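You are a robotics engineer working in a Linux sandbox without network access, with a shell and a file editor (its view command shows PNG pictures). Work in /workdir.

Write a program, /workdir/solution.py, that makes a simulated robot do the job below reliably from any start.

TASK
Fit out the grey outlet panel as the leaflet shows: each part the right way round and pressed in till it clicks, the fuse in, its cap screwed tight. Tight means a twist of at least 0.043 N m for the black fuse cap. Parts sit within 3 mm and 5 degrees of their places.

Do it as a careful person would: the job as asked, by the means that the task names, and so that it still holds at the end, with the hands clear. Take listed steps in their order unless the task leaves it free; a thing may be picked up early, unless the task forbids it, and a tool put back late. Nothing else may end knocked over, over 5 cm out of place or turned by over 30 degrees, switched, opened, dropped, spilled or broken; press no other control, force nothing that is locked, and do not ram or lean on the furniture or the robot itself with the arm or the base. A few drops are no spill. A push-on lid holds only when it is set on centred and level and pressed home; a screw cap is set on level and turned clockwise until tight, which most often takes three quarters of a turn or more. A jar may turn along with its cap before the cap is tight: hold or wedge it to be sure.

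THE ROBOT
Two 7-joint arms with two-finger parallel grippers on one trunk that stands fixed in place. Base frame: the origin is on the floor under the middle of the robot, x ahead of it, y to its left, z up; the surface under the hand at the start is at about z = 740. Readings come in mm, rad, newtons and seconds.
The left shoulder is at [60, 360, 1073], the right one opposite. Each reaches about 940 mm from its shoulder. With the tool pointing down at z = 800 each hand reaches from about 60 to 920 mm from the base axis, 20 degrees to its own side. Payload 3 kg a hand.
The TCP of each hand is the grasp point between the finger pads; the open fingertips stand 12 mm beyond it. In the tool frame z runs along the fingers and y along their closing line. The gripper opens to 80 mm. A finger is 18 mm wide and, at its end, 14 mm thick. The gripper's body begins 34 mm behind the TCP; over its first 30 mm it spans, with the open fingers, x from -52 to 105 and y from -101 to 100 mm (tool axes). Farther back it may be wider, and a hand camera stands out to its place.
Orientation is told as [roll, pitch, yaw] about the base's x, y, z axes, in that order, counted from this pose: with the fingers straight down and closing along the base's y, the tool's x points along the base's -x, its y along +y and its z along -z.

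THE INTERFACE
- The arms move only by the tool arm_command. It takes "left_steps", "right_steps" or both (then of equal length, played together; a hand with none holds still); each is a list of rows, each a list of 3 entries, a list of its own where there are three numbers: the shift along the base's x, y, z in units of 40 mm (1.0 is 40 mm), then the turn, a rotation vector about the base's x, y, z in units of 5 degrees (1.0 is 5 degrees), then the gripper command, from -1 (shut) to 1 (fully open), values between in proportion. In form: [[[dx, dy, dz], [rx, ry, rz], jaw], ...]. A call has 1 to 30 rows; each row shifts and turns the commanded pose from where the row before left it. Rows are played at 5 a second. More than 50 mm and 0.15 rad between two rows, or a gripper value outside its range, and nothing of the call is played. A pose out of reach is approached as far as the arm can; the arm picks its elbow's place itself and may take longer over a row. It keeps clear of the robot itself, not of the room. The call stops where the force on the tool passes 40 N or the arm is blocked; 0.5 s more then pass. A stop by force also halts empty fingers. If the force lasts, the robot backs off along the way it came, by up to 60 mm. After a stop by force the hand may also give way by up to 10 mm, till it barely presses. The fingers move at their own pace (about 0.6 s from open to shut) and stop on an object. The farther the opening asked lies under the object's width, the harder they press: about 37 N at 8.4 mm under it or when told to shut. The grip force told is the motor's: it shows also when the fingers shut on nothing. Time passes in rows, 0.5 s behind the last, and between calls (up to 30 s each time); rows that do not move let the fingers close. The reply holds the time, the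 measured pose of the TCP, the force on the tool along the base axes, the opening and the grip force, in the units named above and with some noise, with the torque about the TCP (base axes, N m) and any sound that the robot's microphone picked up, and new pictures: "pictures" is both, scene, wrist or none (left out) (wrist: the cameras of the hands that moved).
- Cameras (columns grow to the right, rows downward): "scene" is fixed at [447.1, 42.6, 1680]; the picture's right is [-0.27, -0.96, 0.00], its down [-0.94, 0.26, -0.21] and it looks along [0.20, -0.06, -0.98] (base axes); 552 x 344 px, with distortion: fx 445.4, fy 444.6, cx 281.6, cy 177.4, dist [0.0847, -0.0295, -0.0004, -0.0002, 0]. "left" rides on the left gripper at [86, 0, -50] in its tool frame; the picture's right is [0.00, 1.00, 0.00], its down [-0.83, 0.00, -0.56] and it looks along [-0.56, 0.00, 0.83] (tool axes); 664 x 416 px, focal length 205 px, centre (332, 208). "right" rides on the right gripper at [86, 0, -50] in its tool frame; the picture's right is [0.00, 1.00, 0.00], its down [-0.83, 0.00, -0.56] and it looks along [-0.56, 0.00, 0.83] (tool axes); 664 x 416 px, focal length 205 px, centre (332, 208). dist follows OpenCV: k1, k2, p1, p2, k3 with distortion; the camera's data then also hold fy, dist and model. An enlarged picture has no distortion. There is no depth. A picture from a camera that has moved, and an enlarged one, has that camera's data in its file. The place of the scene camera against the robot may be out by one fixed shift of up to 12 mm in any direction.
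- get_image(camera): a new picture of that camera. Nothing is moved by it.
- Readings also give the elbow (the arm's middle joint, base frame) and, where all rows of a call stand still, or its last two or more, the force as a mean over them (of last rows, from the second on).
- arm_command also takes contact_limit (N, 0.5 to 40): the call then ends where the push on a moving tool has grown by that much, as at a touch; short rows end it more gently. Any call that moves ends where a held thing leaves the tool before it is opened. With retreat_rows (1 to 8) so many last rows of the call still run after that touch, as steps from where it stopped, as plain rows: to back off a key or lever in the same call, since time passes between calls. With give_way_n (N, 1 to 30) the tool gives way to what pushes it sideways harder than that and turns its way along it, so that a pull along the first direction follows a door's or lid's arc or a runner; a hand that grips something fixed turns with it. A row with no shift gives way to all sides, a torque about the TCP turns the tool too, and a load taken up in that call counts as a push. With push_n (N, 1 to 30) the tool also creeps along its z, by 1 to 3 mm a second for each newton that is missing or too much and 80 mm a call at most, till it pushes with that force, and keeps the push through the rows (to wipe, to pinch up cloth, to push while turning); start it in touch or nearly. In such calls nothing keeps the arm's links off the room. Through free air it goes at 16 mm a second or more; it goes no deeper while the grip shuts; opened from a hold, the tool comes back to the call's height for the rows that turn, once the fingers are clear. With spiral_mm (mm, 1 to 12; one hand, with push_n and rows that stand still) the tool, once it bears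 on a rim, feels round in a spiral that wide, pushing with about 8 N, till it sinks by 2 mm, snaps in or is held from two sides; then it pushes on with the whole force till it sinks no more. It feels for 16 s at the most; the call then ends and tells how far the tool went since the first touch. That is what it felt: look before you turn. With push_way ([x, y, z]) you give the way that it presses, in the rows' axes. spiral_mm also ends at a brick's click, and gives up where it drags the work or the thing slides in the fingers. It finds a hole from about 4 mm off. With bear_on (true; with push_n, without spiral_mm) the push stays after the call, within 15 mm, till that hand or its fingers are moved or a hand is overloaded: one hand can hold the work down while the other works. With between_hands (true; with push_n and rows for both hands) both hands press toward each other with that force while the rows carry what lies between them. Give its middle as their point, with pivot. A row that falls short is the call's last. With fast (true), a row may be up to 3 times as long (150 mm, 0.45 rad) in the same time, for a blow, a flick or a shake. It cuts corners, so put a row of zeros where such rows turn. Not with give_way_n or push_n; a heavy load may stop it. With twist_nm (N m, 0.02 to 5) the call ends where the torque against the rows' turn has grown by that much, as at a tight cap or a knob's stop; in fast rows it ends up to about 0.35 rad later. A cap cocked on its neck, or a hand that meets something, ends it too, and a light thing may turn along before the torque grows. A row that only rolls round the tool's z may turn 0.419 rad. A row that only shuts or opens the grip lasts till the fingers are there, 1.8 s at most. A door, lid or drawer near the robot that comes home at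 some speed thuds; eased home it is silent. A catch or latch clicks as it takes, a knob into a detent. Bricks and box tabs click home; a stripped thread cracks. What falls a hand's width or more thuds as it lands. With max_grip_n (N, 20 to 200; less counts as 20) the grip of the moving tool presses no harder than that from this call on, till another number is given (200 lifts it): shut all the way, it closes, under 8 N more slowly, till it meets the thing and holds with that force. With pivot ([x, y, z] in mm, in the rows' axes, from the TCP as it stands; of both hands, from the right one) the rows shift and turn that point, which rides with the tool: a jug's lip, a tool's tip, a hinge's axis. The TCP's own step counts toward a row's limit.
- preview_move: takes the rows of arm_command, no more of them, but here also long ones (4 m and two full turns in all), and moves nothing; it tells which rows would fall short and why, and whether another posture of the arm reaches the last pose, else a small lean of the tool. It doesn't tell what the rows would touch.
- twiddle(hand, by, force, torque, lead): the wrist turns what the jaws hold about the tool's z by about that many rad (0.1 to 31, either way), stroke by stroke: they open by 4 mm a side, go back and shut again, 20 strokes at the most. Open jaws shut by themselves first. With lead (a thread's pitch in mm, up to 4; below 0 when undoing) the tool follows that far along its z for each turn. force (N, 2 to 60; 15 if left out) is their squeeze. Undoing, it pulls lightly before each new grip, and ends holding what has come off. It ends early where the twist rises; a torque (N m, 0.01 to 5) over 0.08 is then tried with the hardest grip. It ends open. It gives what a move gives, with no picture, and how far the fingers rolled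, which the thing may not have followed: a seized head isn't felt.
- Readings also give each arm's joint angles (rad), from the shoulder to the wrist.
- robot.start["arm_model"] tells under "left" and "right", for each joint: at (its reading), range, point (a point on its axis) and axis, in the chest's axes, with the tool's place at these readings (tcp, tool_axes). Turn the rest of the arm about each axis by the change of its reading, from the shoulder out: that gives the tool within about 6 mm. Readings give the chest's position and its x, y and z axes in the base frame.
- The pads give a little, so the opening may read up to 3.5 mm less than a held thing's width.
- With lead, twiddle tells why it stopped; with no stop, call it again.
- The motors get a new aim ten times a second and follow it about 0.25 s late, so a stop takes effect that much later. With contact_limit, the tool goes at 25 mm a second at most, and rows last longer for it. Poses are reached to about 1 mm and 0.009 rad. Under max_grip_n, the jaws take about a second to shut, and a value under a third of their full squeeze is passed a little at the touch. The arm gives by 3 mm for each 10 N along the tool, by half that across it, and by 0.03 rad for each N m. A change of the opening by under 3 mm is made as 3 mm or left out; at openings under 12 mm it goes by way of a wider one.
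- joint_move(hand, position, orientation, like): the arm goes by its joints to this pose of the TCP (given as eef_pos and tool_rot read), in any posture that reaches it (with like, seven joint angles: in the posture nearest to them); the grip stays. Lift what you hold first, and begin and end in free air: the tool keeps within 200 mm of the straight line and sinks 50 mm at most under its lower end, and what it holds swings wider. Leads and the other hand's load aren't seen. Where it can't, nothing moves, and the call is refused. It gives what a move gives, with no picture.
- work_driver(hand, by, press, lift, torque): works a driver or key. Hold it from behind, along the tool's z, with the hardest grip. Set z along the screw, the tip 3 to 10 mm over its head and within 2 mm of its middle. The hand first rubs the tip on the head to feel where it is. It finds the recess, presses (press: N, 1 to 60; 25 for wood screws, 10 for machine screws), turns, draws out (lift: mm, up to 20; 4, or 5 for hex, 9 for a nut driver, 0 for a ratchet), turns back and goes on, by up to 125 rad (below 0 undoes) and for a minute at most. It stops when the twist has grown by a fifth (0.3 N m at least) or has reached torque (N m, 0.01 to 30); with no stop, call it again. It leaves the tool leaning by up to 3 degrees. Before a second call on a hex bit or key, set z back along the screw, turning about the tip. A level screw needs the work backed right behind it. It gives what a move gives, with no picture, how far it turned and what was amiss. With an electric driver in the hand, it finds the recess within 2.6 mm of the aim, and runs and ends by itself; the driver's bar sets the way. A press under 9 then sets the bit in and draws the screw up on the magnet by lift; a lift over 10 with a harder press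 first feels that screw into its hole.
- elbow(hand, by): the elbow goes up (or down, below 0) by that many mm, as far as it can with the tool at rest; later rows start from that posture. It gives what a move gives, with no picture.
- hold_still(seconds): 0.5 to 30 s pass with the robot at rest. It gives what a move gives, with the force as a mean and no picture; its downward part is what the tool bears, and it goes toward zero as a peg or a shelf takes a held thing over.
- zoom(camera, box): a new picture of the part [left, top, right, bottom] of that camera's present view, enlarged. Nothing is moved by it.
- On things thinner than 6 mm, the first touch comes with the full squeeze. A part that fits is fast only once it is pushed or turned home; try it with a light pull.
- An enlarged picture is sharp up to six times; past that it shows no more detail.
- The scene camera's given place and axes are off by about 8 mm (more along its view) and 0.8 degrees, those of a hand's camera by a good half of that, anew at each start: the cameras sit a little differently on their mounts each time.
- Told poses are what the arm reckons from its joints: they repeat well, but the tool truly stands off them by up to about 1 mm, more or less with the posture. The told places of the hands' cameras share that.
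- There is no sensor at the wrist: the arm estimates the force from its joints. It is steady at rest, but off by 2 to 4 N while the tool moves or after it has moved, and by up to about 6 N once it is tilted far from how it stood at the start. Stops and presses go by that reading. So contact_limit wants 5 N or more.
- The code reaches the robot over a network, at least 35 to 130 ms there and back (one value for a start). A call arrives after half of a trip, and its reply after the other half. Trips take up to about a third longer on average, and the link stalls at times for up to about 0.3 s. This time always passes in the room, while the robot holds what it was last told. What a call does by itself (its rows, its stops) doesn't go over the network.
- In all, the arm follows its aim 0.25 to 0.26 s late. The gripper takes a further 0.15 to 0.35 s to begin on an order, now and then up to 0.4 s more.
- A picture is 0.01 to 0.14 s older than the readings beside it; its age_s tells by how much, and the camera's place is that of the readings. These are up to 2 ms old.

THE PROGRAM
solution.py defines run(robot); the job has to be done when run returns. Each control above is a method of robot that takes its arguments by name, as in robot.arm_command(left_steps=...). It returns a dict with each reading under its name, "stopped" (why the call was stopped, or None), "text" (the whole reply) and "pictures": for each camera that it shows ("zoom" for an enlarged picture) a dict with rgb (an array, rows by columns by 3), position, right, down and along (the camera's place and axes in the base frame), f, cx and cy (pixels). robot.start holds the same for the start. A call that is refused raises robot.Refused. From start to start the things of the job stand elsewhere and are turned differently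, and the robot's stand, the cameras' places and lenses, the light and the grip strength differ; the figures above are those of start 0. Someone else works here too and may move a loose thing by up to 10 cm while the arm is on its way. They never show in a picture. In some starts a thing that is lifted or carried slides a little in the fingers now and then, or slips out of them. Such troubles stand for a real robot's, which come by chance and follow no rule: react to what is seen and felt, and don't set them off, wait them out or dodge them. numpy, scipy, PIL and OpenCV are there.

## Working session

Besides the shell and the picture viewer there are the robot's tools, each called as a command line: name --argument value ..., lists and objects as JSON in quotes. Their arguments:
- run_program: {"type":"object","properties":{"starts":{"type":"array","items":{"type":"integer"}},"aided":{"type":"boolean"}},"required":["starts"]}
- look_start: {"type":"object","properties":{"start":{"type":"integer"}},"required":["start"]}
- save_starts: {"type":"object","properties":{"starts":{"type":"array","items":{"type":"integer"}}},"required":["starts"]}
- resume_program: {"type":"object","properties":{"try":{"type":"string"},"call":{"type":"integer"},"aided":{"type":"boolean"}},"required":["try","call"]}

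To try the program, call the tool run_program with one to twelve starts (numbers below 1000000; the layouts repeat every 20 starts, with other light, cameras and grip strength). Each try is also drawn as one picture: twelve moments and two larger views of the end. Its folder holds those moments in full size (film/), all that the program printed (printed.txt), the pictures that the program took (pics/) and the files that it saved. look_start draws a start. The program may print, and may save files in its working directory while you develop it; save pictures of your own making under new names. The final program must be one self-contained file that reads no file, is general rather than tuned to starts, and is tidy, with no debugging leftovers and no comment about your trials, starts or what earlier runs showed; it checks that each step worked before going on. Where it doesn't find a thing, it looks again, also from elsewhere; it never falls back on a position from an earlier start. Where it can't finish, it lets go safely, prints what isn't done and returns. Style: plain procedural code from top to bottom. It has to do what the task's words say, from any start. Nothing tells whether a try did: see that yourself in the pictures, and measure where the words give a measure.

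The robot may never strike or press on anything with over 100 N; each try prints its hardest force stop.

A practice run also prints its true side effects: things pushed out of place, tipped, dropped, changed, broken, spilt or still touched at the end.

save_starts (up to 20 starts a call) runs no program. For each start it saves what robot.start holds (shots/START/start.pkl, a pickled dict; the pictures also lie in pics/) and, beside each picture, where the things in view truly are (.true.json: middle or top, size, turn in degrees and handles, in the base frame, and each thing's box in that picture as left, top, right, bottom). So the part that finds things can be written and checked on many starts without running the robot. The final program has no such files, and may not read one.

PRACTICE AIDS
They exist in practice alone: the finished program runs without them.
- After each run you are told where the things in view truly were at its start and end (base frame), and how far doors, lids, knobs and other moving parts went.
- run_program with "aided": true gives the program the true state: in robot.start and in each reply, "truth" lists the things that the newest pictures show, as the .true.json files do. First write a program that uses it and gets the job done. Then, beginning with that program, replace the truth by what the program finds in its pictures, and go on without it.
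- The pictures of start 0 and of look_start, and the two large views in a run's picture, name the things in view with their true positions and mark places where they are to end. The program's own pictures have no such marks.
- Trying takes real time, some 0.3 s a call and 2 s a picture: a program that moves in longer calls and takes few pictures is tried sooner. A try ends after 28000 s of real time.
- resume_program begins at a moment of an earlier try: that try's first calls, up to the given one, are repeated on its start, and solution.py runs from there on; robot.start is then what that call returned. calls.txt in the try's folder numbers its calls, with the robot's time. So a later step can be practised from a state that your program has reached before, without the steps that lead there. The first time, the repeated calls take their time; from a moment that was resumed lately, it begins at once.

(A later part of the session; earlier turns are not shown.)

```bash
cd /workdir; cat dev/p4_find.py
```

```text
# ---------------------------------------------------------------- finding the things

CELL = 2.0
CELLS = np.stack(np.meshgrid(np.arange(200, 1100, CELL), np.arange(-640, 640, CELL), indexing="ij"), axis=-1)


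def mat_mask(view, shade=0.48):
    """Which pixels show the green mat, down to this share of its brightness."""
    key = ("mat", shade)
    if key not in view:
        red, green = view["smooth"][..., 0], view["smooth"][..., 1]
        tint = (green - red) / (green + red + 20)
        view[key] = ((green - red > shade * np.percentile(green - red, 92))
                     & (tint > max(0.1, 1.25 * shade * np.percentile(tint, 92))))
    return view[key]


def overviews(job, nudge=0.0):
    """Wide views of the whole mat, two from each hand."""
    views = []
    for hand in HANDS:
        park(job, other_hand(hand))
        set_jaws(job, hand, 80)
        for x, y in ((500 + nudge, 290 - nudge), (700 - nudge, 130 + 2 * nudge)):
            travel(job, hand, shift(x, y * SIDE[hand], job.table + 310) @ turn(y=15) @ DOWN, within=10)
            views.append(wide_view(job, hand))
    return views


def find_panel(job, views):
    """Seeks the panel at the brown patches of the views, the largest first."""
    patches = []
    for view in views:
        red, green, blue = np.moveaxis(view["smooth"], 2, 0)
        brown = ((red > 1.08 * green) & (green > 1.08 * blue)).astype(np.uint8)
        count, labels = cv2.connectedComponents(cv2.morphologyEx(brown, cv2.MORPH_CLOSE, np.ones((9, 9), np.uint8)))
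        for label in range(1, count):
            points = on_level(view, np.argwhere(labels == label)[:, ::-1], job.table + 20)
            middle, size, _ = cv2.minAreaRect(points[:, :2].astype(np.float32))
            if 70 < min(size) < 170 and 140 < max(size) < 260:
                patches.append((len(points), middle))
    for _, middle in sorted(patches, reverse=True):
        job.panel = shift(*middle, job.table + PANEL_HEIGHT)
        hand = HANDS[int(middle[1] < 0)]
        park(job, other_hand(hand))
        travel(job, hand, shift(z=150) @ job.panel @ DOWN, within=10)
        view = close_view(job, hand, job.panel[None, :3, 3], 95)
        poses = [job.panel @ turn(z=yaw) for yaw in range(0, 360, 3)]
        pose = search(panel_model(0), view, poses, grid(30, 2), 2.0)[0][1]
        pose, support = refine(panel_model(0), pose, [view], (3, 3, 8, 2, 2, 3), reach=3.0)
        if support > 0.6:
            job.panel = shift(*pose[:2, 3], job.panel[2, 3]) @ turn(z=heading(pose[:3, 0]))
            return
    raise Trouble("the panel was not found")


def calibrate(job, hand):
    """Finds where a hand's camera really sits, from views of the panel's cut-outs."""
    model, side, views = panel_model(0), SIDE[hand], []
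    marks = model["points"][::10]
    park(job, other_hand(hand))
    for x, y, z, yaw, pitch in ((0, 0, 70, 0, 0), (-120, 90, 120, 0, 0), (0, -90, 120, 0, 0), (-40, 0, 110, 0, 30),
                                (0, 0, 80, 90, 0), (0, -50, 130, 90, -20), (-10, 0, 120, 165, 0)):
        goal = shift(*job.panel[:3, 3] + (x, y * side, z)) @ turn(z=-yaw * side) @ turn(y=pitch) @ DOWN
        travel(job, hand, goal, within=10)
        views.append(close_view(job, hand, apply(job.panel, marks), 14))
    for reach in (18, 2):
        sightings = []
        for view in views:
            view["camera"] = view["tool"] @ job.mounts[hand]
            poses = [job.panel @ turn(z=yaw) for yaw in (-2, 0, 2)]
            pose = search(model, view, poses, grid(reach, 1), 1.5)[0][1]
            pose, support = refine(model, pose, [view], (3, 3, 8, 2, 2, 2), reach=3.0)
            if support > 0.6:
                sightings.append((view, project(view, apply(pose, marks))))
        if len(sightings) < 5:
            raise Trouble(f"the {hand} camera does not show the panel well enough")

        def unpack(values):
            panel = shift(*values[6:9]) @ job.panel @ turn(z=values[9])
            return job.told_mounts[hand] @ shift(*values[:3]) @ turn(*values[3:6]), panel

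        def misses(values):
            mount, panel = unpack(values)
            errors = [(project({**view, "camera": view["tool"] @ mount}, apply(panel, marks)) - pixels).ravel()
                      / pixels_per_mm(view, panel[:3, 3]) / np.sqrt(len(marks) / 20) for view, pixels in sightings]
            return np.concatenate([*errors, [2 * (panel[2, 3] - TABLE_Z - PANEL_HEIGHT)]])

        job.mounts[hand], job.panel = unpack(least_squares(misses, np.zeros(10), diff_step=1e-4, x_scale=1.0).x)
    job.table = job.panel[2, 3] - PANEL_HEIGHT


def map_mat(job, views):
    """For the cells of the table: their points, which show mat in some view, and which show something else."""
    points = np.dstack([CELLS, np.full(CELLS.shape[:2], job.table + 3)])
    free, covered = np.zeros(CELLS.shape[:2], bool), []
    for view in views:
        view["camera"] = view["tool"] @ job.mounts[view["hand"]]
        pixels = project(view, points).astype(np.float32)
        mat = cv2.erode(mat_mask(view).astype(np.uint8), np.ones((3, 3), np.uint8))
        shown = cv2.remap(mat, pixels[..., 0], pixels[..., 1], cv2.INTER_NEAREST, borderValue=2)
        free |= shown == 1
        covered.append(shown == 0)
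    return points, free, [cells & ~free for cells in covered]


def find_leaflet(job, free):
    """The solid of the leaflet, whose foot is a straight border of the mat with mat beside both its ends."""
    offsets = grid(250, CELL)
    best_score, best = 0.75, None
    for yaw in np.arange(-45, 45.1, 1.5):
        x, y, _ = apply(turn(z=-yaw), offsets).T
        mat = [(x > -12) & (x < 0) & (np.abs(y) < 210), (x > 0) & (x < 24) & (np.abs(np.abs(y) - 222) < 12)]
        sheet = [(x > 0) & (x < 12) & (np.abs(y) < 210), (x > 0) & (x < 24) & (np.abs(np.abs(y) - 198) < 12)]
        kernel = sum(cells / cells.sum() for cells in mat) - sum(cells / cells.sum() for cells in sheet)
        kernel = kernel.reshape(round(np.sqrt(len(offsets))), -1).astype(np.float32) / 2
        scores = cv2.filter2D(free.astype(np.float32), -1, kernel, borderType=cv2.BORDER_CONSTANT)
        if scores.max() > best_score:
            best_score = scores.max()
            best = shift(*CELLS.reshape(-1, 2)[scores.argmax()], job.table) @ turn(z=yaw)
    return None if best is None else moved(solid(LEAFLET), best)


def look_from_above(job, points, margin, height=115.0, aside=0.0):
    """Takes a close view of these points with the hand, and from the side, that shows them best."""
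    middle, bodies, options = points.mean(axis=0), obstacles(job), []
    for hand, yaw, back in itertools.product(HANDS, (0, 45, -45, 90, -90), (-10, 40, 90)):
        tool = shift(middle[0], middle[1] + aside, job.table + height) @ turn(z=yaw) @ shift(x=-back) @ DOWN
        if spare_reach(job, hand, tool) > 5 and clearance(tool, 80, bodies) > 15:
            unseen = hidden(points, (tool @ job.mounts[hand])[:3, 3], bodies).mean()
            cost = 100 * unseen + 0.2 * back + 0.1 * abs(yaw) + 0.02 * abs(middle[1] - job.shoulders[hand][1])
            options.append((cost, hand, tool))
    if not options:
        return None
    _, hand, tool = min(options, key=lambda option: option[0])
    park(job, other_hand(hand))
    job.jaws[hand] = 80.0
    travel(job, hand, tool, within=10)
    return close_view(job, hand, points, margin)


def outline_match(model, pose, view, blockers):
    """How well the model's outline parts the mat from the rest: 1 when it does so all round."""
    shape = np.zeros(view["rgb"].shape[:2], np.uint8)
    for body in model["solids"]:
        pixels = project(view, apply(pose, body["corners"]))
        cv2.fillConvexPoly(shape, cv2.convexHull(pixels.round().astype(np.int32)), 1)
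    away = cv2.distanceTransform(1 - shape, cv2.DIST_L2, 3) / pixels_per_mm(view, pose[:3, 3])
    ring = np.argwhere((away > 1) & (away < 4))[::7]
    behind = on_level(view, ring[:, ::-1], apply(pose, model["corners"])[:, 2].min())
    open_sight = ~hidden(behind, view["camera"][:3, 3], [grown(body, 1) for body in (*blockers, *view["fingers"])])
    if not len(ring) or open_sight.mean() < 0.4:
        return 0.0
    return mat_mask(view, 0.3)[tuple(ring[open_sight].T)].mean() * (1 - mat_mask(view)[shape > 0].mean())


def right_way_round(kind, pose, view, blockers):
    """The pose, or its half turn where the part's marks show that."""
    if kind not in HALF_TURNS:
        return pose
    (_, support), (turned, turned_support) = [
        refine(MODELS[kind], start, [view], (0.5, 0.5, 0.5, 0.5, 0.5, 0.5), reach=1.0, blockers=blockers)
        for start in (pose, pose @ HALF_TURNS[kind])]
    return turned if turned_support > support + 0.015 else pose


def identify(job, view, spot, candidates, reach):
    """The thing, among these (kind, rest pose) candidates, that fits best within reach mm of a spot."""
    blockers, results = obstacles(job), []
    for kind, rest in candidates:
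        model = MODELS[kind]
        yaws = (0,) if kind in ROUND and abs(rest[2, 2]) > 0.9 else range(0, 360, 3 if kind == BLOCK else 6)
        poses = [shift(*spot) @ turn(z=yaw) @ rest for yaw in yaws]
        for _, pose in search(model, view, poses, grid(reach, 1.5), 1.3, blockers)[:3]:
            pose, support = refine(model, pose, [view], (2, 2, 0.7, 0.3, 0.3, 4), blockers=blockers)
            results.append((support * outline_match(model, pose, view, blockers), kind, pose))
    score, kind, pose = max(results, key=lambda result: result[0], default=(0.0, *candidates[0]))
    return thing(kind, right_way_round(kind, pose, view, blockers), score)


def needed(job, kind):
    """How many loose things of this kind the steps to come need."""
    return 1 if kind == BLOCK else sum(other == kind for other, _ in SEATS[len(job.fitted):])


def missing(job, kind):
    return sum(other["kind"] == kind for other in job.loose) < needed(job, kind)


def inspect(job, points):
    """Looks at a patch of the table that is not mat, and notes what lies there."""
    view = look_from_above(job, points[::5] + (0, 0, 8), 16)
    if view is None:
        return None
    spot, reach = (*points[:, :2].mean(axis=0), job.table), np.clip(np.ptp(points, axis=0).max() / 2.5, 9, 27)
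    every = [(kind, rest) for kind in MODELS for rest in RESTS[kind] if kind != BLOCK or rest[2, 2] > 0.9]
    likely = [(kind, rest) for kind, rest in every if missing(job, kind)]
    if len(likely) > 12:
        likely = [(kind, rest) for kind, rest in likely
                  if (abs(rest[2, 2]) < 0.5 if kind == SOCKET else rest[2, 2] > 0.9)]
    found = identify(job, view, spot, likely or every, 9)
    if found["score"] < 0.7:
        found = identify(job, view, spot, every, reach)
    if found["score"] < 0.45:
        return None
    if found["kind"] == BLOCK and missing(job, FUSE):
        pose, support = fit_standing_fuse(found["pose"] @ shift(0, -22, 4), view, [found["solid"]])
        if support > 0.6:
            job.loose.append(thing(FUSE, pose, support))
    job.loose.append(found)
    return found


def fit_standing_fuse(pose, view, blockers):
    poses = [pose @ turn(x, y) for x, y, _ in grid(4, 2)]
    pose = search(MODELS[FUSE], view, poses, grid(1, 0.5), 0.4, blockers)[0][1]
    return refine(MODELS[FUSE], pose, [view], (0.5, 0.5, 0.2, 2, 2, 0.01), reach=0.8, blockers=blockers)


def still_there(known, bare):
    """Whether little of the mat that shows bare lies under a thing."""
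    corners = known["solid"]["corners"]
    near = bare[np.abs(bare[:, :2] - corners[:, :2].mean(axis=0)).max(axis=1) < 60]
    near[:, 2] = corners[:, 2].mean()
    return (outside(known["solid"], near) < -1.5).sum() < 6


def survey(job, views):
    """Brings the loose things and the leaflet's place up to date; returns the spots that stay unexplained."""
    points, free, covered = map_mat(job, views)
    job.leaflet = find_leaflet(job, free) or job.leaflet
    job.loose = [known for known in job.loose if still_there(known, points[free])]
    puzzles = []

    def explain(bodies):
        for view, cells in zip(views, covered):
            cells[cells] = ~hidden(points[cells], view["camera"][:3, 3],
                                   [grown(body, 5) for body in (*bodies, *view["fingers"])])

    def amid_mat(patch, unexplained):
        ring = cv2.dilate(patch.astype(np.uint8), np.ones((7, 7))) > unexplained
        return free[ring].mean() > 0.4 and patch[1:-1, 1:-1].sum() == patch.sum()

    explain(obstacles(job) + ([grown(job.leaflet, 8)] if job.leaflet else []))
    while True:
        unexplained = (sum(covered) >= 2).astype(np.uint8)
        count, labels, stats, centres = cv2.connectedComponentsWithStats(unexplained)
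        patches = [label for label in range(1, count) if stats[label, cv2.CC_STAT_AREA] * CELL ** 2 > 100
                   and stats[label, 2:4].max() * CELL < 180 and amid_mat(labels == label, unexplained)]
        if not patches:
            return puzzles
        patch = labels == max(patches, key=lambda label: centres[label][0])
        found = inspect(job, points[patch])
        if found:
            explain([found["solid"]])
        else:
            puzzles.append(points[patch].mean(axis=0))
        if not found or (sum(covered) >= 2)[patch].mean() > 0.8:
            for cells in covered:
                cells[patch] = False


def stands(job):
    """The solids that a part may fall onto."""
    return [moved(solid(JIG[0]), job.panel)] + [other["solid"] for other in job.loose if other["kind"] == BLOCK]


def changed_spots(job, before):
    """Where the fixed camera shows a change on or beside the panel and the fuse block, the largest first."""
    after = scene_view(job, before["points"])
    seen, _ = best_fit(panel_model(len(job.fitted)), before, [job.panel], grid(36, 1.5), 1.5, (3, 3, 0.1, 0.1, 0.1, 1))
    change = np.abs(after["smooth"] - before["smooth"]).max(axis=2) / (before["smooth"].mean(axis=2) + 60)
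    mask = cv2.morphologyEx((change > 0.15).astype(np.uint8), cv2.MORPH_CLOSE, np.ones((9, 9), np.uint8))
    count, _, stats, centres = cv2.connectedComponentsWithStats(mask)
    spots = []
    for label in sorted(range(1, count), key=lambda label: -stats[label, cv2.CC_STAT_AREA]):
        for body in stands(job):
            top = body["corners"][:, 2].max()
            spot = on_level(after, centres[label], top + 8) + job.panel[:3, 3] - seen[:3, 3]
            gap = outside(body, spot[None] - (0, 0, 9))[0]
            if stats[label, cv2.CC_STAT_AREA] > 15 and gap < 25:
                spots.append(np.array([*spot[:2], top if gap < 0 else job.table + 8]))
    return spots


def locate(job, kind, spot):
    """Seeks a part that may lie any way up near a spot, in two views of it; notes it if it is there."""
    model, middle = MODELS[kind], spot + (0, 0, 10)
    views = [look_from_above(job, middle[None], 45, 200, aside) for aside in (45, -45)]
    if None in views:
        return
    spins = Rotation.random(600 if kind in ROUND else 4000, random_state=0).as_rotvec(degrees=True)
    poses = [shift(*middle) @ turn(*spin) @ shift(*-model["middle"]) for spin in spins]
    fits = []
    for _, pose in search(model, views[0], poses, grid(15, 1.5), 1.5)[:50]:
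        pose, _ = refine(model, pose, views[:1], (3, 3, 3, 8, 8, 8), reach=3.0)
        ray = apply(pose, model["middle"]) - views[0]["camera"][:3, 3]
        for _, start in search(model, views[1], [pose], np.outer(np.arange(-0.15, 0.15, 0.004), ray), 0.8):
            fits.append(refine(model, start, views, (2, 2, 3, 4, 4, 4)))
    pose, support = max(fits, key=lambda fit: fit[1], default=(None, 0.0))
    if support > 0.55:
        job.loose.append(thing(kind, right_way_round(kind, pose, views[0], ()), support))
```

```bash
cd /workdir; cat dev/p5_handle.py
```

```text
# ---------------------------------------------------------------- taking and passing parts

# Heights in a part's frame: where the fingertips end when it is held for fitting, and how far
# the fingers of a hand may reach that holds it from behind to pass it on.
TIPS_AT = {MAINS: -1.5, USB: -2.5, ROCKER: -3.0, SOCKET: 4.0, FUSE: 22.0, CAP: 8.0}
TAIL_ENDS = {MAINS: -5.5, USB: -6.0, ROCKER: -6.5, SOCKET: -8.0, FUSE: 18.0, CAP: 5.5}


def grip_width(kind, grip, margin=0.0):
    """How wide a part is between the fingers, given its pose in the tool frame."""
    points = apply(grip, MODELS[kind]["points"])
    between = points[(np.abs(points[:, 0]) < 9 + margin) & (points[:, 2] < TIP + margin)]
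    return np.ptp(between[:, 1]) if len(between) else 0.0


def grasps(part, table):
    """The (tool pose, use, cost) that can take a part: to fit it, to pass it on, or only to move it."""
    kind, pose = part["kind"], part["pose"]
    axis, corners = pose[:3, 2], part["solid"]["corners"]
    floor = max(corners[:, 2].min(), table)

    def tool_at(tips, yaw, offset=0.0, lean=0.0):
        z = max(tips[2], floor + (1.2 if kind == FUSE else 2.0) + 9 * abs(np.sin(np.radians(lean))))
        return shift(*tips[:2], z) @ turn(z=yaw) @ shift(x=offset) @ turn(y=lean) @ shift(z=TIP) @ DOWN

    if abs(axis[2]) > 0.8:
        tips = apply(pose, (0, 0, TIPS_AT[kind] if axis[2] > 0 else TAIL_ENDS[kind]))
        yaws = heading(pose[:3, 0]) + np.arange(0, 360, 15 if kind in ROUND else 90)
        for yaw in yaws:
            yield tool_at(tips, yaw), "fit" if axis[2] > 0 else "pass", 0.0
    else:
        yield tool_at(apply(pose, (0, 0, TAIL_ENDS[kind] - 9)) - (0, 0, 8), heading(axis)), "pass", 0.0
        tips = apply(pose, MODELS[kind]["middle"]) - (0, 0, 8)
        yaws = heading(axis) + np.arange(0, 360, 90)
    for yaw in yaws:
        limit = np.ptp(apply(turn(z=-yaw), corners)[:, 0]) / 2 - 3
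        offsets = limit * np.array([0, 0.5, -0.5, 1, -1]) if limit > 2 else [0.0]
        for offset, lean, rise in itertools.product(offsets, (0, 12, -12, 24, -24), (0, 2, 5, 9)):
            tool = shift(z=rise) @ tool_at(tips, yaw, offset, lean)
            if tool[2, 3] - TIP < corners[:, 2].max() - 3:
                yield tool, "move", 60 + abs(lean) + abs(offset) + 4 * rise


def fitting_pose(kind, grip, seat):
    """The tool's pose when a part with this grip is at its seat; round parts leave the yaw at zero."""
    tool = seat @ inverse(grip)
    if kind in ROUND:
        tool = seat @ turn(z=90 - heading(tool[:3, 1])) @ inverse(grip)
    return tool


def fitting_ease(job, hand, kind, grip, seat):
    """How much room the arm has to fit a part with this grip; below 0 it cannot."""
    tool = fitting_pose(kind, grip, seat)
    return min(spare_reach(job, hand, tool), 4 * (15 - angle_between(tool[:3, 2], (0, 0, -1))))


def choose_grasp(job, part, seat):
    """The best (hand, tool pose, opening, use) for taking a part."""
    kind, bodies, best_cost, best = part["kind"], obstacles(job, but=part), np.inf, None
    for tool, use, cost in sorted(grasps(part, job.table), key=lambda grasp: grasp[2]):
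        if cost > best_cost + 18:
            break
        grip, way_in = inverse(tool) @ part["pose"], [tool @ shift(z=-back) for back in (0, 25, 55)]
        for spare, needed, penalty in ((15, 8, 0), (13, 4, 10), (9, 2, 35), (6, 1, 90), (4, 0, 150)):
            width = grip_width(kind, grip, 2) + spare
            if width <= 80 and all(clearance(pose, width, bodies) > needed for pose in way_in):
                break
        else:
            continue
        if use == "fit" and kind not in ROUND and (abs(grip[1, 0]) > 0.7) == (kind == MAINS):
            penalty += 20
        for hand in HANDS:
            ease = min(spare_reach(job, hand, pose) for pose in way_in)
            if use == "fit":
                ease = min(ease, fitting_ease(job, hand, kind, grip, seat))
            total = cost + penalty - 0.3 * min(ease, 60) + 0.01 * np.linalg.norm(tool[:3, 3] - job.shoulders[hand])
            if ease > 0 and total < best_cost:
                best_cost, best = total, (hand, tool, width, use)
    if best is None:
        raise Trouble(f"no hand can get at the {kind}")
    return best


def look_again(job, hand, part):
    """The present pose of a loose part, as this hand sees it from where it is."""
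    kind, pose, blockers = part["kind"], part["pose"], obstacles(job, but=part)
    model, standing = MODELS[kind], abs(pose[2, 2]) > 0.8
    view = close_view(job, hand, apply(pose, model["corners"]), 10)
    if kind == FUSE and standing:
        pose, support = fit_standing_fuse(pose, view, blockers)
    else:
        centre, yaws = apply(pose, model["middle"]), (0,) if standing and kind in ROUND else (-8, -4, 0, 4, 8)
        poses = [shift(*centre) @ turn(z=yaw) @ shift(*-centre) @ pose for yaw in yaws]
        pose, support = best_fit(model, view, poses, grid(6, 0.75), 0.7, (2, 2, 0.8, 0.3, 0.3, 3), blockers)
    if support < 0.55:
        forget(job, part)
        raise Trouble(f"the {kind} is no longer where it was seen")
    return right_way_round(kind, pose, view, blockers)


def close_on(job, hand, kind, pose):
    """Shuts the fingers on a part at this pose and checks that they stop at its width."""
    grip = inverse(tool_pose(job, hand)) @ pose
    width = grip_width(kind, grip)
    set_jaws(job, hand, 0, max_grip_n=25 if kind == FUSE else 200)
    if not 0.7 * width - 2 < opening(job, hand) < width + 2.5:
        raise Trouble(f"the fingers stopped at {opening(job, hand):.0f} mm, not on the {kind}")
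    job.held[hand] = {"kind": kind, "pose": shift(y=-apply(grip, MODELS[kind]["middle"])[1]) @ grip}


def check_grip(job, hand):
    """Measures how the part really sits between the fingers."""
    held = job.held[hand]
    kind, model, blockers = held["kind"], MODELS[held["kind"]], obstacles(job)
    view = close_view(job, hand, apply(tool_pose(job, hand) @ held["pose"], model["corners"]), 7)
    tool, axes = view["tool"], view["tool"][:3, :3]
    spread = (2, 1, 1, 1, 3, 1)
    pose, support = refine(model, tool @ held["pose"], [view], spread, axes, blockers=blockers)
    if support < 0.85:
        poses = [tool @ shift(z=6) @ turn(y=tilt) @ shift(z=-6) @ held["pose"] for tilt in range(-30, 31, 3)]
        for _, start in search(model, view, poses, grid(9, 1, axes.T[::2]), 0.7, blockers)[:3]:
            slid, slid_support = refine(model, start, [view], (3, 1, 3, 1, 3, 1), axes, blockers=blockers)
            if slid_support > support + 0.05:
                pose, support = slid, slid_support
    if support < 0.4 or opening(job, hand) < 2:
        raise Trouble(f"the {kind} is not seen in the {hand} hand")
    held["pose"] = inverse(tool) @ right_way_round(kind, pose, view, blockers)


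def pick(job, part, seat):
    """Picks a loose part up; returns the hand and what its grip is good for."""
    kind = part["kind"]
    for _ in range(3):
        hand, tool, width, use = choose_grasp(job, part, seat)
        park(job, other_hand(hand))
        job.jaws[hand] = width
        travel(job, hand, tool @ shift(z=-55))
        planned, pose = tool, look_again(job, hand, part)
        tool = turn(z=rotation_between(part["pose"], pose)[2]) @ tool
        tool[:3, 3] = apply(pose @ inverse(part["pose"]), planned[:3, 3])
        part.update(thing(kind, pose))
        if apart(tool, planned) < 3.5:
            break
    else:
        raise Trouble(f"the {kind} does not stay in one place")
    move(job, hand, tool @ shift(z=-45))
    if any(creep(job, hand, tool @ shift(z=-back), pace=5) > 2.5 for back in (22, 0)):
        raise Trouble(f"the fingers met something on their way down to the {kind}")
    close_on(job, hand, kind, part["pose"])
    forget(job, part)
    if kind == CAP and np.linalg.norm(part["pose"][:3, 3] - seat[:3, 3]) < 8:
        note_reply(job, job.robot.twiddle(hand=hand, by=-31, force=15, lead=-1.0))
        job.aims[hand] = tool_pose(job, hand)
        set_jaws(job, hand, 0)
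    move(job, hand, shift(z=45) @ tool_pose(job, hand), pace=12)
    check_grip(job, hand)
    return hand, use


def free_spot(job, x, y, reach):
    """A point of the mat near (x, y) with room all round."""
    points = grid(reach, 10) + (x, y, job.table + 5)
    room = np.min([outside(body, points) for body in obstacles(job)], axis=0)
    return points[np.argmax(np.minimum(room, 70) - 0.15 * np.linalg.norm(points[:, :2] - (x, y), axis=1))] - (0, 0, 5)


def let_go(job, hand, rise=45.0):
    """Opens the fingers a little, if they are shut, and draws them straight back."""
    job.held[hand] = None
    if job.jaws[hand] == 0:
        set_jaws(job, hand, opening(job, hand) + 8)
    move(job, hand, tool_pose(job, hand) @ shift(z=-rise), within=4, pace=15)


def put_down(job, hand):
    """Sets the held part on a free spot that both hands can reach."""
    kind, grip = job.held[hand]["kind"], job.held[hand]["pose"]
    spot, options = free_spot(job, 480, 120 * SIDE[hand], reach=100), []
    spins = range(0, 360, 5) if kind in ROUND else (0,)
    for rest, spin in itertools.product(RESTS[kind], spins):
        tool = rest @ turn(z=spin) @ inverse(grip)
        options.append((angle_between(tool[:3, 2], (0, 0, -1)), turn(z=90 - heading(tool[:3, 1])) @ tool))
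    tool = shift(*spot) @ min(options, key=lambda option: option[0])[1]
    park(job, other_hand(hand))
    travel(job, hand, shift(z=25) @ tool)
    creep(job, hand, shift(z=-0.5) @ tool)
    let_go(job, hand)
    job.loose.append(thing(kind, tool @ grip))


def held_from_behind(held):
    """Whether the fingers leave the front of the part free for the other hand."""
    pads = apply(inverse(held["pose"]), box((-9, 9), (0,), (TIP, -8)))
    return pads[:, 2].max() < TIPS_AT[held["kind"]] - 1 and held["pose"][2, 2] > -0.3


def hand_over(job, giver):
    """Passes a part that is held from behind to the other hand, which takes it along its axis."""
    taker, held, side = other_hand(giver), job.held[giver], SIDE[giver]
    kind, model = held["kind"], MODELS[held["kind"]]

    def taking_pose(pose, giving):
        yaw = heading(-pose[:3, :3].T @ giving[:3, 1]) - 90
        return pose @ shift(z=TIPS_AT[kind] + TIP) @ turn(z=yaw if kind in ROUND else 90 * round(yaw / 90)) @ DOWN

    tilt = angle_between(taking_pose(held["pose"], np.eye(4))[:3, 2], (0, 0, 1)) / 2
    upright = turn(z=-side * 90) @ DOWN
    lowest = apply(turn(x=-side * tilt) @ upright, hand_shape(0)["corners"])[:, 2].min()
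    place = shift(*free_spot(job, 470, 0, reach=50) + (0, 0, 75 - lowest))
    giving = place @ turn(x=-side * tilt) @ upright
    travel(job, giver, place @ upright, within=10)
    if not swing(job, giver, giving, FACING_POSTURE):
        move(job, giver, giving, pace=25)
    check_grip(job, giver)
    pose = tool_pose(job, giver) @ held["pose"]
    taking = taking_pose(pose, giving)
    job.jaws[taker] = grip_width(kind, inverse(taking) @ pose, 0.5) + 14
    if not swing(job, taker, taking @ shift(z=-150), FACING_POSTURE):
        travel(job, taker, taking @ shift(z=-150), within=5)
    move(job, taker, taking @ shift(z=-35))
    view = close_view(job, taker, apply(pose, model["corners"]), 8)
    blockers = [moved(solid(corners), tool_pose(job, giver)) for corners in fingers(opening(job, giver))]
    pose = search(model, view, [pose], grid(5, 0.7, taking[:3, :2].T), 0.6, blockers)[0][1]
    pose, support = refine(model, pose, [view], (2, 2, 1, 1.5, 1.5, 1.5), taking[:3, :3], 1.5, blockers)
    if support < 0.4:
        raise Trouble(f"the {taker} hand does not see the {kind} in the {giver} hand")
    taking = taking_pose(pose, giving)
    home_in(job, taker, taking @ shift(z=-12), -16 * taking[:3, 2])
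    if creep(job, taker, taking) > 3:
        raise Trouble(f"the {taker} hand met something before it reached the {kind}")
    close_on(job, taker, kind, pose)
    let_go(job, giver, rise=110)
    swing(job, giver, parking_pose(job, giver), EASY_POSTURE)
    park(job, giver)
    check_grip(job, taker)
    return taker


def fetch(job, kind, seat):
    """Gets a part of this kind into a hand, held so that it can be fitted; returns the hand."""
    for _ in range(5):
        parts = sorted((part for part in job.loose if part["kind"] == kind), key=lambda part: -part["score"])
        if not parts:
            raise Trouble(f"no loose {kind} was found")
        nearest = min(parts[:needed(job, kind)], key=lambda part: np.linalg.norm(part["pose"][:3, 3] - seat[:3, 3]))
        hand, use = pick(job, nearest, seat)
        if use == "pass" and held_from_behind(job.held[hand]):
            hand = hand_over(job, hand)
        if use != "move" and fitting_ease(job, hand, kind, job.held[hand]["pose"], seat) > 0:
            return hand
        put_down(job, hand)
    raise Trouble(f"no grip was found that lets the {kind} be fitted")
```

```bash
cd /workdir; cat dev/p6_fit_parts.py dev/p9_run.py; cat dev/hook.py dev/x_chaos.py dev/log.sh dev/build.sh dev/ed.py dev/lib.py
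```

```text
# ---------------------------------------------------------------- fitting parts

# How far above its seat a part begins to enter, and where it is let go.
ENTRY = {MAINS: 19.2, USB: 20.0, ROCKER: 20.0, SOCKET: 26.0, FUSE: 26.0, CAP: 7.0}
LEAVE = {MAINS: 4.0, USB: 4.5, ROCKER: 5.0, SOCKET: 4.0, FUSE: 8.0, CAP: 3.0}
# The height of the face that is pressed, and the opening for it: the rocker is pressed on its bezel.
PRESS = {MAINS: (4.5, 14.0), USB: (4.0, 0.0), ROCKER: (3.0, 26.0), SOCKET: (10.0, 0.0)}


def fit_panel(job, hand, blockers=()):
    """The panel's pose as this hand sees it from where it is."""
    model = panel_model(len(job.fitted))
    view = close_view(job, hand, apply(job.panel, model["points"][::10]), 5)
    poses = [job.panel @ shift(z=z) @ turn(z=yaw) for z in (-2, -1, 0, 1, 2) for yaw in (-0.6, 0, 0.6)]
    pose, support = best_fit(model, view, poses, grid(4, 0.33), 0.3, (2, 2, 1.5, 0.4, 0.4, 1), blockers)
    if support < 0.4:
        raise Trouble("the panel is not seen in its place")
    return pose


def seat_on(panel, seat):
    """A seat in the base frame, taken as level."""
    return shift(*(panel @ seat)[:3, 3]) @ turn(z=heading(panel[:3, 0]))


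def insert(job, hand, seat):
    """Brings the held part into its opening, as far as the fingers can go with it."""
    held = job.held[hand]
    kind, entry = held["kind"], ENTRY[held["kind"]]

    def above(target, height):
        return shift(z=height) @ fitting_pose(kind, held["pose"], target)

    for _ in range(3):
        travel(job, hand, above(seat_on(job.panel, seat), entry + 22))
        check_grip(job, hand)
        in_hand = [moved(body, tool_pose(job, hand) @ held["pose"]) for body in MODELS[kind]["solids"]]
        target = seat_on(fit_panel(job, hand, in_hand), seat)
        if fitting_ease(job, hand, kind, held["pose"], target) < 0:
            break
        leave = LEAVE[kind]
        while clearance(above(target, leave), opening(job, hand) + 9, fixtures(job)) < 1 and leave < entry - 6:
            leave += 0.5
        home_in(job, hand, above(target, entry + 2.5), (0, 0, 13))
        creep(job, hand, above(target, leave), pace=2)
        wanted = above(target, entry - min(6.0, entry - leave - 1.5))[2, 3]
        if tool_pose(job, hand)[2, 3] > wanted:
            play(job, hand, still(2), push_n=5 if kind in (FUSE, CAP) else 8, spiral_mm=4, push_way=[0, 0, -1])
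        if tool_pose(job, hand)[2, 3] < wanted:
            return target
        move(job, hand, shift(z=20) @ tool_pose(job, hand), pace=8)
    raise Trouble(f"the {kind} does not go into its opening")


def look_at_seat(job, hand, kind, seat):
    """The seat as this hand sees it, and how far a part stands above it (None where none is seen there)."""
    model, tool = MODELS[kind], tool_pose(job, hand)
    target = seat_on(job.panel, seat)
    job.jaws[hand] = 50.0
    travel(job, hand, shift(*target[:2, 3], job.panel[2, 3] + 75) @ turn(z=heading(tool[:3, 1]) - 90) @ DOWN)
    target = seat_on(fit_panel(job, hand, [moved(HULLS[kind], target)]), seat)
    blockers = [moved(solid(PANEL_PLATE), target @ inverse(seat))]
    blockers += [part["solid"] for part in job.fitted if kind != CAP or part["kind"] != FUSE]
    view = close_view(job, hand, apply(target, model["corners"]), 8)
    heights = np.outer(np.arange(-2, 14, 0.25), (0, 0, 1))
    pose, support = best_fit(model, view, [target], heights, 0.5, (0.1, 0.1, 2, 1, 1, 0.5), blockers)
    if support < 0.65 or (kind != CAP and right_way_round(kind, pose, view, blockers) is not pose):
        return target, None
    return target, pose[2, 3] - target[2, 3]


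def press(job, hand, kind, target):
    """Presses a part that stands in its opening, harder and harder, till it clicks."""
    top, width = PRESS[kind]
    yaw = -90 * SIDE[hand] if kind == ROCKER else 90 * round(heading(tool_pose(job, hand)[:3, 1]) / 90 - 1)
    tool = target @ shift(z=top + TIP) @ turn(z=yaw) @ DOWN
    job.jaws[hand] = width
    move(job, hand, at_height(tool_pose(job, hand), tool[2, 3] + 25), shift(z=25) @ tool)
    creep(job, hand, shift(z=9) @ tool, pace=4)
    creep(job, hand, tool, pace=3)
    for force in (14, 20, 26, 30, 30):
        if not job.clicked:
            play(job, hand, still(8), push_n=force)
    move(job, hand, shift(z=40) @ tool_pose(job, hand), within=15, pace=15)


def screw_tight(job, hand):
    """Turns the cap till it stands a firm twist, then makes sure with a firmer one."""
    job.held[hand] = None
    for torque in (0.075, 0.1):
        for _ in range(6):
            stopped = note_reply(job, job.robot.twiddle(hand=hand, by=25, force=15, torque=torque, lead=1.0))
            job.aims[hand], job.jaws[hand] = tool_pose(job, hand), opening(job, hand) + 2
            if stopped:
                break
        if not stopped or "twist" not in stopped:
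            raise Trouble("the cap does not get tight")


def fasten(job, hand, kind, seat, target):
    """Presses a part that stands in its opening home, if its kind needs that, and checks that it is home."""
    if kind in PRESS:
        press(job, hand, kind, target)
    _, height = look_at_seat(job, hand, kind, seat)
    if height is None or abs(height) > (0.6 if kind in PRESS and not job.clicked else 1.5):
        raise Trouble(f"the {kind} is not home")


def fit_part(job, kind, seat):
    """Fetches a part and fits it."""
    hand = fetch(job, kind, seat_on(job.panel, seat))
    job.clicked = False
    target = insert(job, hand, seat)
    if kind == CAP:
        screw_tight(job, hand)
    let_go(job, hand, rise=25)
    fasten(job, hand, kind, seat, target)


# ---------------------------------------------------------------- the job

def begin(robot):
    start = robot.start
    job = SimpleNamespace(robot=robot, now=start, clicked=False, table=TABLE_Z, panel=None, leaflet=None, loose=[],
                          fitted=[], aims={}, jaws={}, held={}, shoulders={}, told_mounts={}, mounts={})
    for hand in HANDS:
        job.aims[hand], job.jaws[hand], job.held[hand] = tool_pose(job, hand), 80.0, None
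        job.shoulders[hand] = np.array(start["chest position"]) + start["arm_model"][hand]["point"][0]
        job.told_mounts[hand] = inverse(tool_pose(job, hand)) @ told_camera(start["pictures"][hand])
    return job


def free_hands(job):
    """Sets down what a hand still holds, or opens it, and takes both hands out of the way."""
    for hand in sorted(HANDS, key=lambda hand: job.held[hand] is not None):
        for _ in range(2):
            with suppress(Trouble, job.robot.Refused):
                if job.held[hand] and not job.held[other_hand(hand)]:
                    creep(job, hand, shift(z=25) @ tool_pose(job, hand), pace=5)
                    if opening(job, hand) > 2:
                        put_down(job, hand)
                    job.held[hand] = None
        with suppress(Trouble, job.robot.Refused):
            if job.held[hand] or tool_pose(job, hand)[2, 3] < job.table + 200:
                let_go(job, hand, rise=60)
            park(job, hand)


def get_ready(job):
    """Finds the panel, calibrates the hand cameras on it and finds the parts; returns whether that worked."""
    for attempt in range(4):
        try:
            job.mounts = dict(job.told_mounts)
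            views = overviews(job, nudge=20 * attempt)
            find_panel(job, views)
            for hand in HANDS:
                calibrate(job, hand)
            survey(job, views)
            return True
        except (Trouble, job.robot.Refused) as trouble:
            print(f"Looking round: {trouble}")
            free_hands(job)
    return False


def find_again(job, kind, before, nudge):
    """Seeks the parts of a kind anew: on the mat, then wherever one may have fallen, then among the others."""
    forget(job, *(other for other in job.loose if other["kind"] in (kind, BLOCK if kind == FUSE else kind)))
    views = overviews(job, nudge)
    puzzles = survey(job, views)
    if missing(job, kind):
        for spot in (changed_spots(job, before) + puzzles)[:4]:
            if missing(job, kind):
                locate(job, kind, spot)
    if missing(job, kind):
        job.loose = []
        survey(job, views)


def recover(job, kind, seat, before, nudge):
    """Goes on with a step after trouble, from wherever its part is now."""
    hand, height = HANDS[int((job.panel @ seat)[1, 3] < 0)], None
    with suppress(Trouble):
        target, height = look_at_seat(job, hand, kind, seat)
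    if height is None:
        find_again(job, kind, before, nudge)
    elif kind in PRESS or (kind == FUSE and height < 1.5):
        return fasten(job, hand, kind, seat, target)
    else:
        forget(job, *(other for other in job.loose if other["kind"] == kind))
        job.loose.append(thing(kind, shift(z=height) @ target))
    return fit_part(job, kind, seat)


def do_step(job, kind, seat):
    """Does one step of the leaflet, with further attempts after any trouble; returns whether it is done."""
    before, job.clicked = None, False
    for attempt in range(10):
        try:
            if before is None:
                before = scene_view(job, np.vstack([body["corners"] for body in stands(job)]))
                fit_part(job, kind, seat)
            else:
                recover(job, kind, seat, before, nudge=20 * (attempt % 4))
            job.fitted.append(thing(kind, seat_on(job.panel, seat)))
            return True
        except (Trouble, job.robot.Refused) as trouble:
            print(f"The {kind}: {trouble}")
            free_hands(job)
    return False


def run(robot):
    job = begin(robot)
    if get_ready(job):
        for kind, seat in SEATS:
            if not do_step(job, kind, seat):
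                break
    free_hands(job)
    left = [kind for kind, _ in SEATS[len(job.fitted):]]
    print(f"Not fitted: {', '.join(left)}." if left else "The panel is fitted out.")


# ======== development hooks ========
import pickle, time as _t, os
np.set_printoptions(precision=2, suppress=True, linewidth=200)
_D = {'n': 0, 'job': None, 't0': _t.time()}
def _log(*a):
    j = _D['job']
    print('[%4.0f %5.1f v%d]' % (_t.time() - _D['t0'], j.now['time_s'] if j else 0, _D['n']), *a, flush=True)
def _p(pose):
    return '(%.1f %.1f %.1f yaw %.1f up %s)' % (*pose[:3, 3], heading(pose[:3, 0]), pose[:3, 2].round(3))
def _wrap(name, after=None, before=None):
    if name not in globals(): return
    f = globals()[name]
    def g(*a, **k):
        if before: before(*a, **k)
        try:
            r = f(*a, **k)
        except Trouble as e:
            if not getattr(e, 'logged', 0): _log('TROUBLE in', name, e, [_t_(_D['job'], h) for h in HANDS]); e.logged = 1
            raise
        if after: after(r, *a, **k)
        return r
    globals()[name] = g
def _mv(v, *a, **k):
    _D['n'] += 1; v['n'] = _D['n']
    d = {k: v[k] for k in ('hand', 'tool', 'camera', 'f', 'centre', 'n') if k in v}; d['opening'] = opening(_D['job'], v['hand']) if 'hand' in v else 0
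    pickle.dump(d, open('v%03d.pkl' % v['n'], 'wb'))
    cv2.imwrite('v%03d.png' % v['n'], v['rgb'][:, :, ::-1])
_wrap('make_view', _mv)
class _Count:
    def __init__(s, robot): s.r = robot; s.n = 0; s.start = robot.start; s.Refused = robot.Refused
    def __getattr__(s, name):
        f = getattr(s.r, name)
        def g(**k):
            s.n += 1
            try: return f(**k)
            except s.Refused as e: _log('REFUSED', name, e); raise
        return g
def _bg(j, r): _D.update(job=j); j.robot = _Count(r)
_wrap('begin', _bg)
def _step(job, kind, seat):
    _log('STEP', len(job.fitted), kind, 'call', job.robot.n)
    pickle.dump(({k: v for k, v in vars(job).items() if k != 'robot'}, job.robot.start, job.robot.n), open('step%d.pkl' % len(job.fitted), 'wb'))
_wrap('do_step', None, _step)
def _cal(r, job, hand):
    d = inverse(job.told_mounts[hand]) @ job.mounts[hand]
    _log('cal', hand, d[:3, 3], rotation_between(np.eye(4), d), 'panel', _p(job.panel))
    pickle.dump({k: v for k, v in vars(job).items() if k not in ('robot', 'now')}, open('job.pkl', 'wb'))
_wrap('calibrate', _cal)
_wrap('find_panel', lambda r, job, v: _log('panel', _p(job.panel)))
_wrap('find_leaflet', lambda r, job, f: _log('leaflet', None if r is None else r['corners'][:, :3].round(0).tolist()))
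_wrap('identify', lambda r, job, view, spot, c, reach: _log('identify', np.round(spot), len(c), round(reach), '%.2f' % r['score'], r['kind'], _p(r['pose'])))
_wrap('changed_spots', lambda r, *a: _log('changed', r))
_wrap('locate', lambda r, job, kind, spot: _log('locate', spot, job.loose[-1]['kind'], '%.2f' % job.loose[-1]['score'], _p(job.loose[-1]['pose'])) if job.loose else _log('locate none'))
_wrap('park', lambda r, job, hand: _S.get('q') and _log('unwound', hand, _S['q'], job.now[hand + '_joint angles']), lambda job, hand: _S.update(q=None))
_wrap('travel', lambda r, job, hand, *a, **k: _S.update(q=job.now[hand + '_joint angles'] if np.abs(job.now[hand + '_joint angles'])[[0, 2, 4]].max() > 0.8 else None))
_wrap('fit_standing_fuse', lambda r, *a: _log('fuse', '%.2f' % r[1], _p(r[0])))
def _nr(r, job, reply):
    extra = [l[:150] for l in reply['text'].split('\n') if not l.startswith(('left', 'right', 'chest', 'time_s', 'stops so', 'stopped in')) and l.strip()]
    if extra or r: _log('   reply', r and r[:110], extra)
_wrap('note_reply', _nr)
_S = {}
def _rf(r, model, pose, views, *a, **k): _S['support'] = r[1]
_wrap('refine', _rf); _wrap('best_fit', lambda r, *a, **k: _S.update(support=r[1]))
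_wrap('right_way_round', lambda r, k, p, *a: (_S.update(support=_S['keep']), r is not p and _log('flipped')), lambda *a: _S.update(keep=_S.get('support')))
def _t_(job, hand): return _p(tool_pose(job, hand) @ DOWN) + ' open %.1f F %s' % (opening(job, hand), np.array(job.now[hand + '_wrist_force']))
_wrap('choose_grasp', lambda r, job, part, seat: _log('grasp', part['kind'], r[0], r[3], _p(r[1] @ DOWN), 'open %.0f gap %.1f' % (r[2], clearance(r[1], r[2], obstacles(job, but=part))), 'reach %.0f' % spare_reach(job, r[0], r[1])))
_wrap('look_again', lambda r, job, hand, part: _log('again %.2f' % _S['support'], _p(r), 'was', _p(part['pose'])))
_wrap('close_on', lambda r, job, hand, kind, pose: _log('closed', _t_(job, hand), 'grip', _p(DOWN @ job.held[hand]['pose'])))
_wrap('check_grip', lambda r, job, hand: _log('grip %.2f' % _S['support'], _p(DOWN @ job.held[hand]['pose'])))
_wrap('creep', lambda r, job, hand, goal, **k: r > 1.2 and _log('creep left %.1f' % r, 'off', tool_pose(job, hand)[:3, 3] - goal[:3, 3], _t_(job, hand)))
_wrap('fit_panel', lambda r, job, hand, *a: _log('panel %.2f' % _S['support'], hand, _p(r)))
_wrap('insert', lambda r, job, hand, seat: _log('inserted', _t_(job, hand), 'part-seat', (tool_pose(job, hand) @ job.held[hand]['pose'])[:3, 3] - r[:3, 3]))
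_wrap('look_at_seat', lambda r, job, hand, kind, seat: _log('height', kind, r[1] and round(r[1], 2), '%.2f' % _S['support']))
_wrap('put_down', lambda r, job, hand: _log('put down', _p(job.loose[-1]['pose'])))
def _pl(r, job, hand, steps, **o):
    if 'push_n' in o: _log('push', o, _t_(job, hand))
_wrap('play', _pl)
def _mvv(r, job, hand, *goals, within=2.5, **k):
    if 0: _log('trim', tool_pose(job, hand)[:3, 3] - goals[-1][:3, 3], rotation_between(goals[-1], tool_pose(job, hand)))
_wrap('move', _mvv)

import builtins as _b, sys as _sys
_out = open('log.txt', 'w')
def _log(*a):
    j = _D['job']
    _b.print('[%4.0f %5.1f v%d]' % (_t.time() - _D['t0'], j.now['time_s'] if j else 0, _D['n']), *a, flush=True, file=_out)
def print(*a):
    _log('PRINT', *a); _b.print(*a)

# ---- practice only: let parts go at chosen moments, to exercise the recovery
import json as _json, random as _random
_PLAN = _json.load(open('/workdir/dev/chaos.json'))
_real = dict(insert=insert, run=run)
_left = {}
def insert(job, hand, seat):
    step = len(job.fitted)
    todo = _left.setdefault(step, list(_PLAN.get(str(step), [])))
    if not todo: return _real['insert'](job, hand, seat)
    rng = _random.Random(int(job.now['time_s'] * 10))
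    mode = todo.pop(0); kind = job.held[hand]['kind']
    target = seat_on(job.panel, seat)
    tool = fitting_pose(kind, job.held[hand]['pose'], target)
    if mode == 'seat':
        tool = shift(z=ENTRY[kind] + 2.5) @ tool
    elif mode == 'panel':
        tool = shift(rng.uniform(-12, 12), rng.uniform(-12, 12) + (20 if step > 2 else 0), ENTRY[kind] + 22 + (8 if step > 4 else 0)) @ tool
    else:
        spot = free_spot(job, 500, 170 * SIDE[hand], 80)
        lean = {'mat': 35, 'side': 60, 'over': 60}[mode]
        tool = shift(*spot + (0, 0, 90)) @ turn(y=lean) @ DOWN
    travel(job, hand, shift(z=20) @ tool, within=10); move(job, hand, tool, within=10)
    _log('CHAOS drop', mode, kind, _p(tool_pose(job, hand) @ job.held[hand]['pose']))
    set_jaws(job, hand, opening(job, hand) + 25); move(job, hand, tool_pose(job, hand) @ shift(z=-30), within=10); set_jaws(job, hand, 0)
    raise Trouble('chaos')
def run(robot):
    if 'resume' not in _PLAN: return _real['run'](robot)
    state, start, n = pickle.load(open(_PLAN['resume'], 'rb'))
    job = SimpleNamespace(**state); job.robot = _Count(robot); job.robot.start = start; job.robot.n = n; _D['job'] = job
    for kind, seat in SEATS[len(job.fitted):_PLAN.get('until', 7)]:
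        if not do_step(job, kind, seat): break
    free_hands(job)
#!/bin/bash
cut -c1-${W:-200} /workdir/runs/$1*/log.txt | sed 's/up \[[-0. ]*1\.\]//g' | grep -v -E "${X:-zzzz}"
#!/bin/bash
cd /workdir; cat dev/p[0-9]_*.py > solution.py; [ "$1" = final ] || cat dev/hook.py $1 >> solution.py; python3 -c "import solution" && wc -l solution.py; rm -rf __pycache__
def sub(f,a,b):
    s=open('/workdir/dev/'+f).read(); assert s.count(a)==1,(f,a,s.count(a)); open('/workdir/dev/'+f,'w').write(s.replace(a,b))
def fn(f,name,new):
    import re
    s=open('/workdir/dev/'+f).read()
    m=re.search(r'^(@functools.cache\n)?def %s\(.*?(?=^\n\n\S|\Z)'%name,s,re.S|re.M); assert m,name
    open('/workdir/dev/'+f,'w').write(s[:m.start()]+new.lstrip('\n')+s[m.end()+(2 if not new and m.end()<len(s) else 0):])
import os,sys,pickle,glob,time
for f in sorted(glob.glob('/workdir/dev/p[0-9]_*.py'))+['/workdir/dev/dbg.py']: exec(compile(open(f).read(),f,'exec'))
np.set_printoptions(precision=2,suppress=True,linewidth=200)
```

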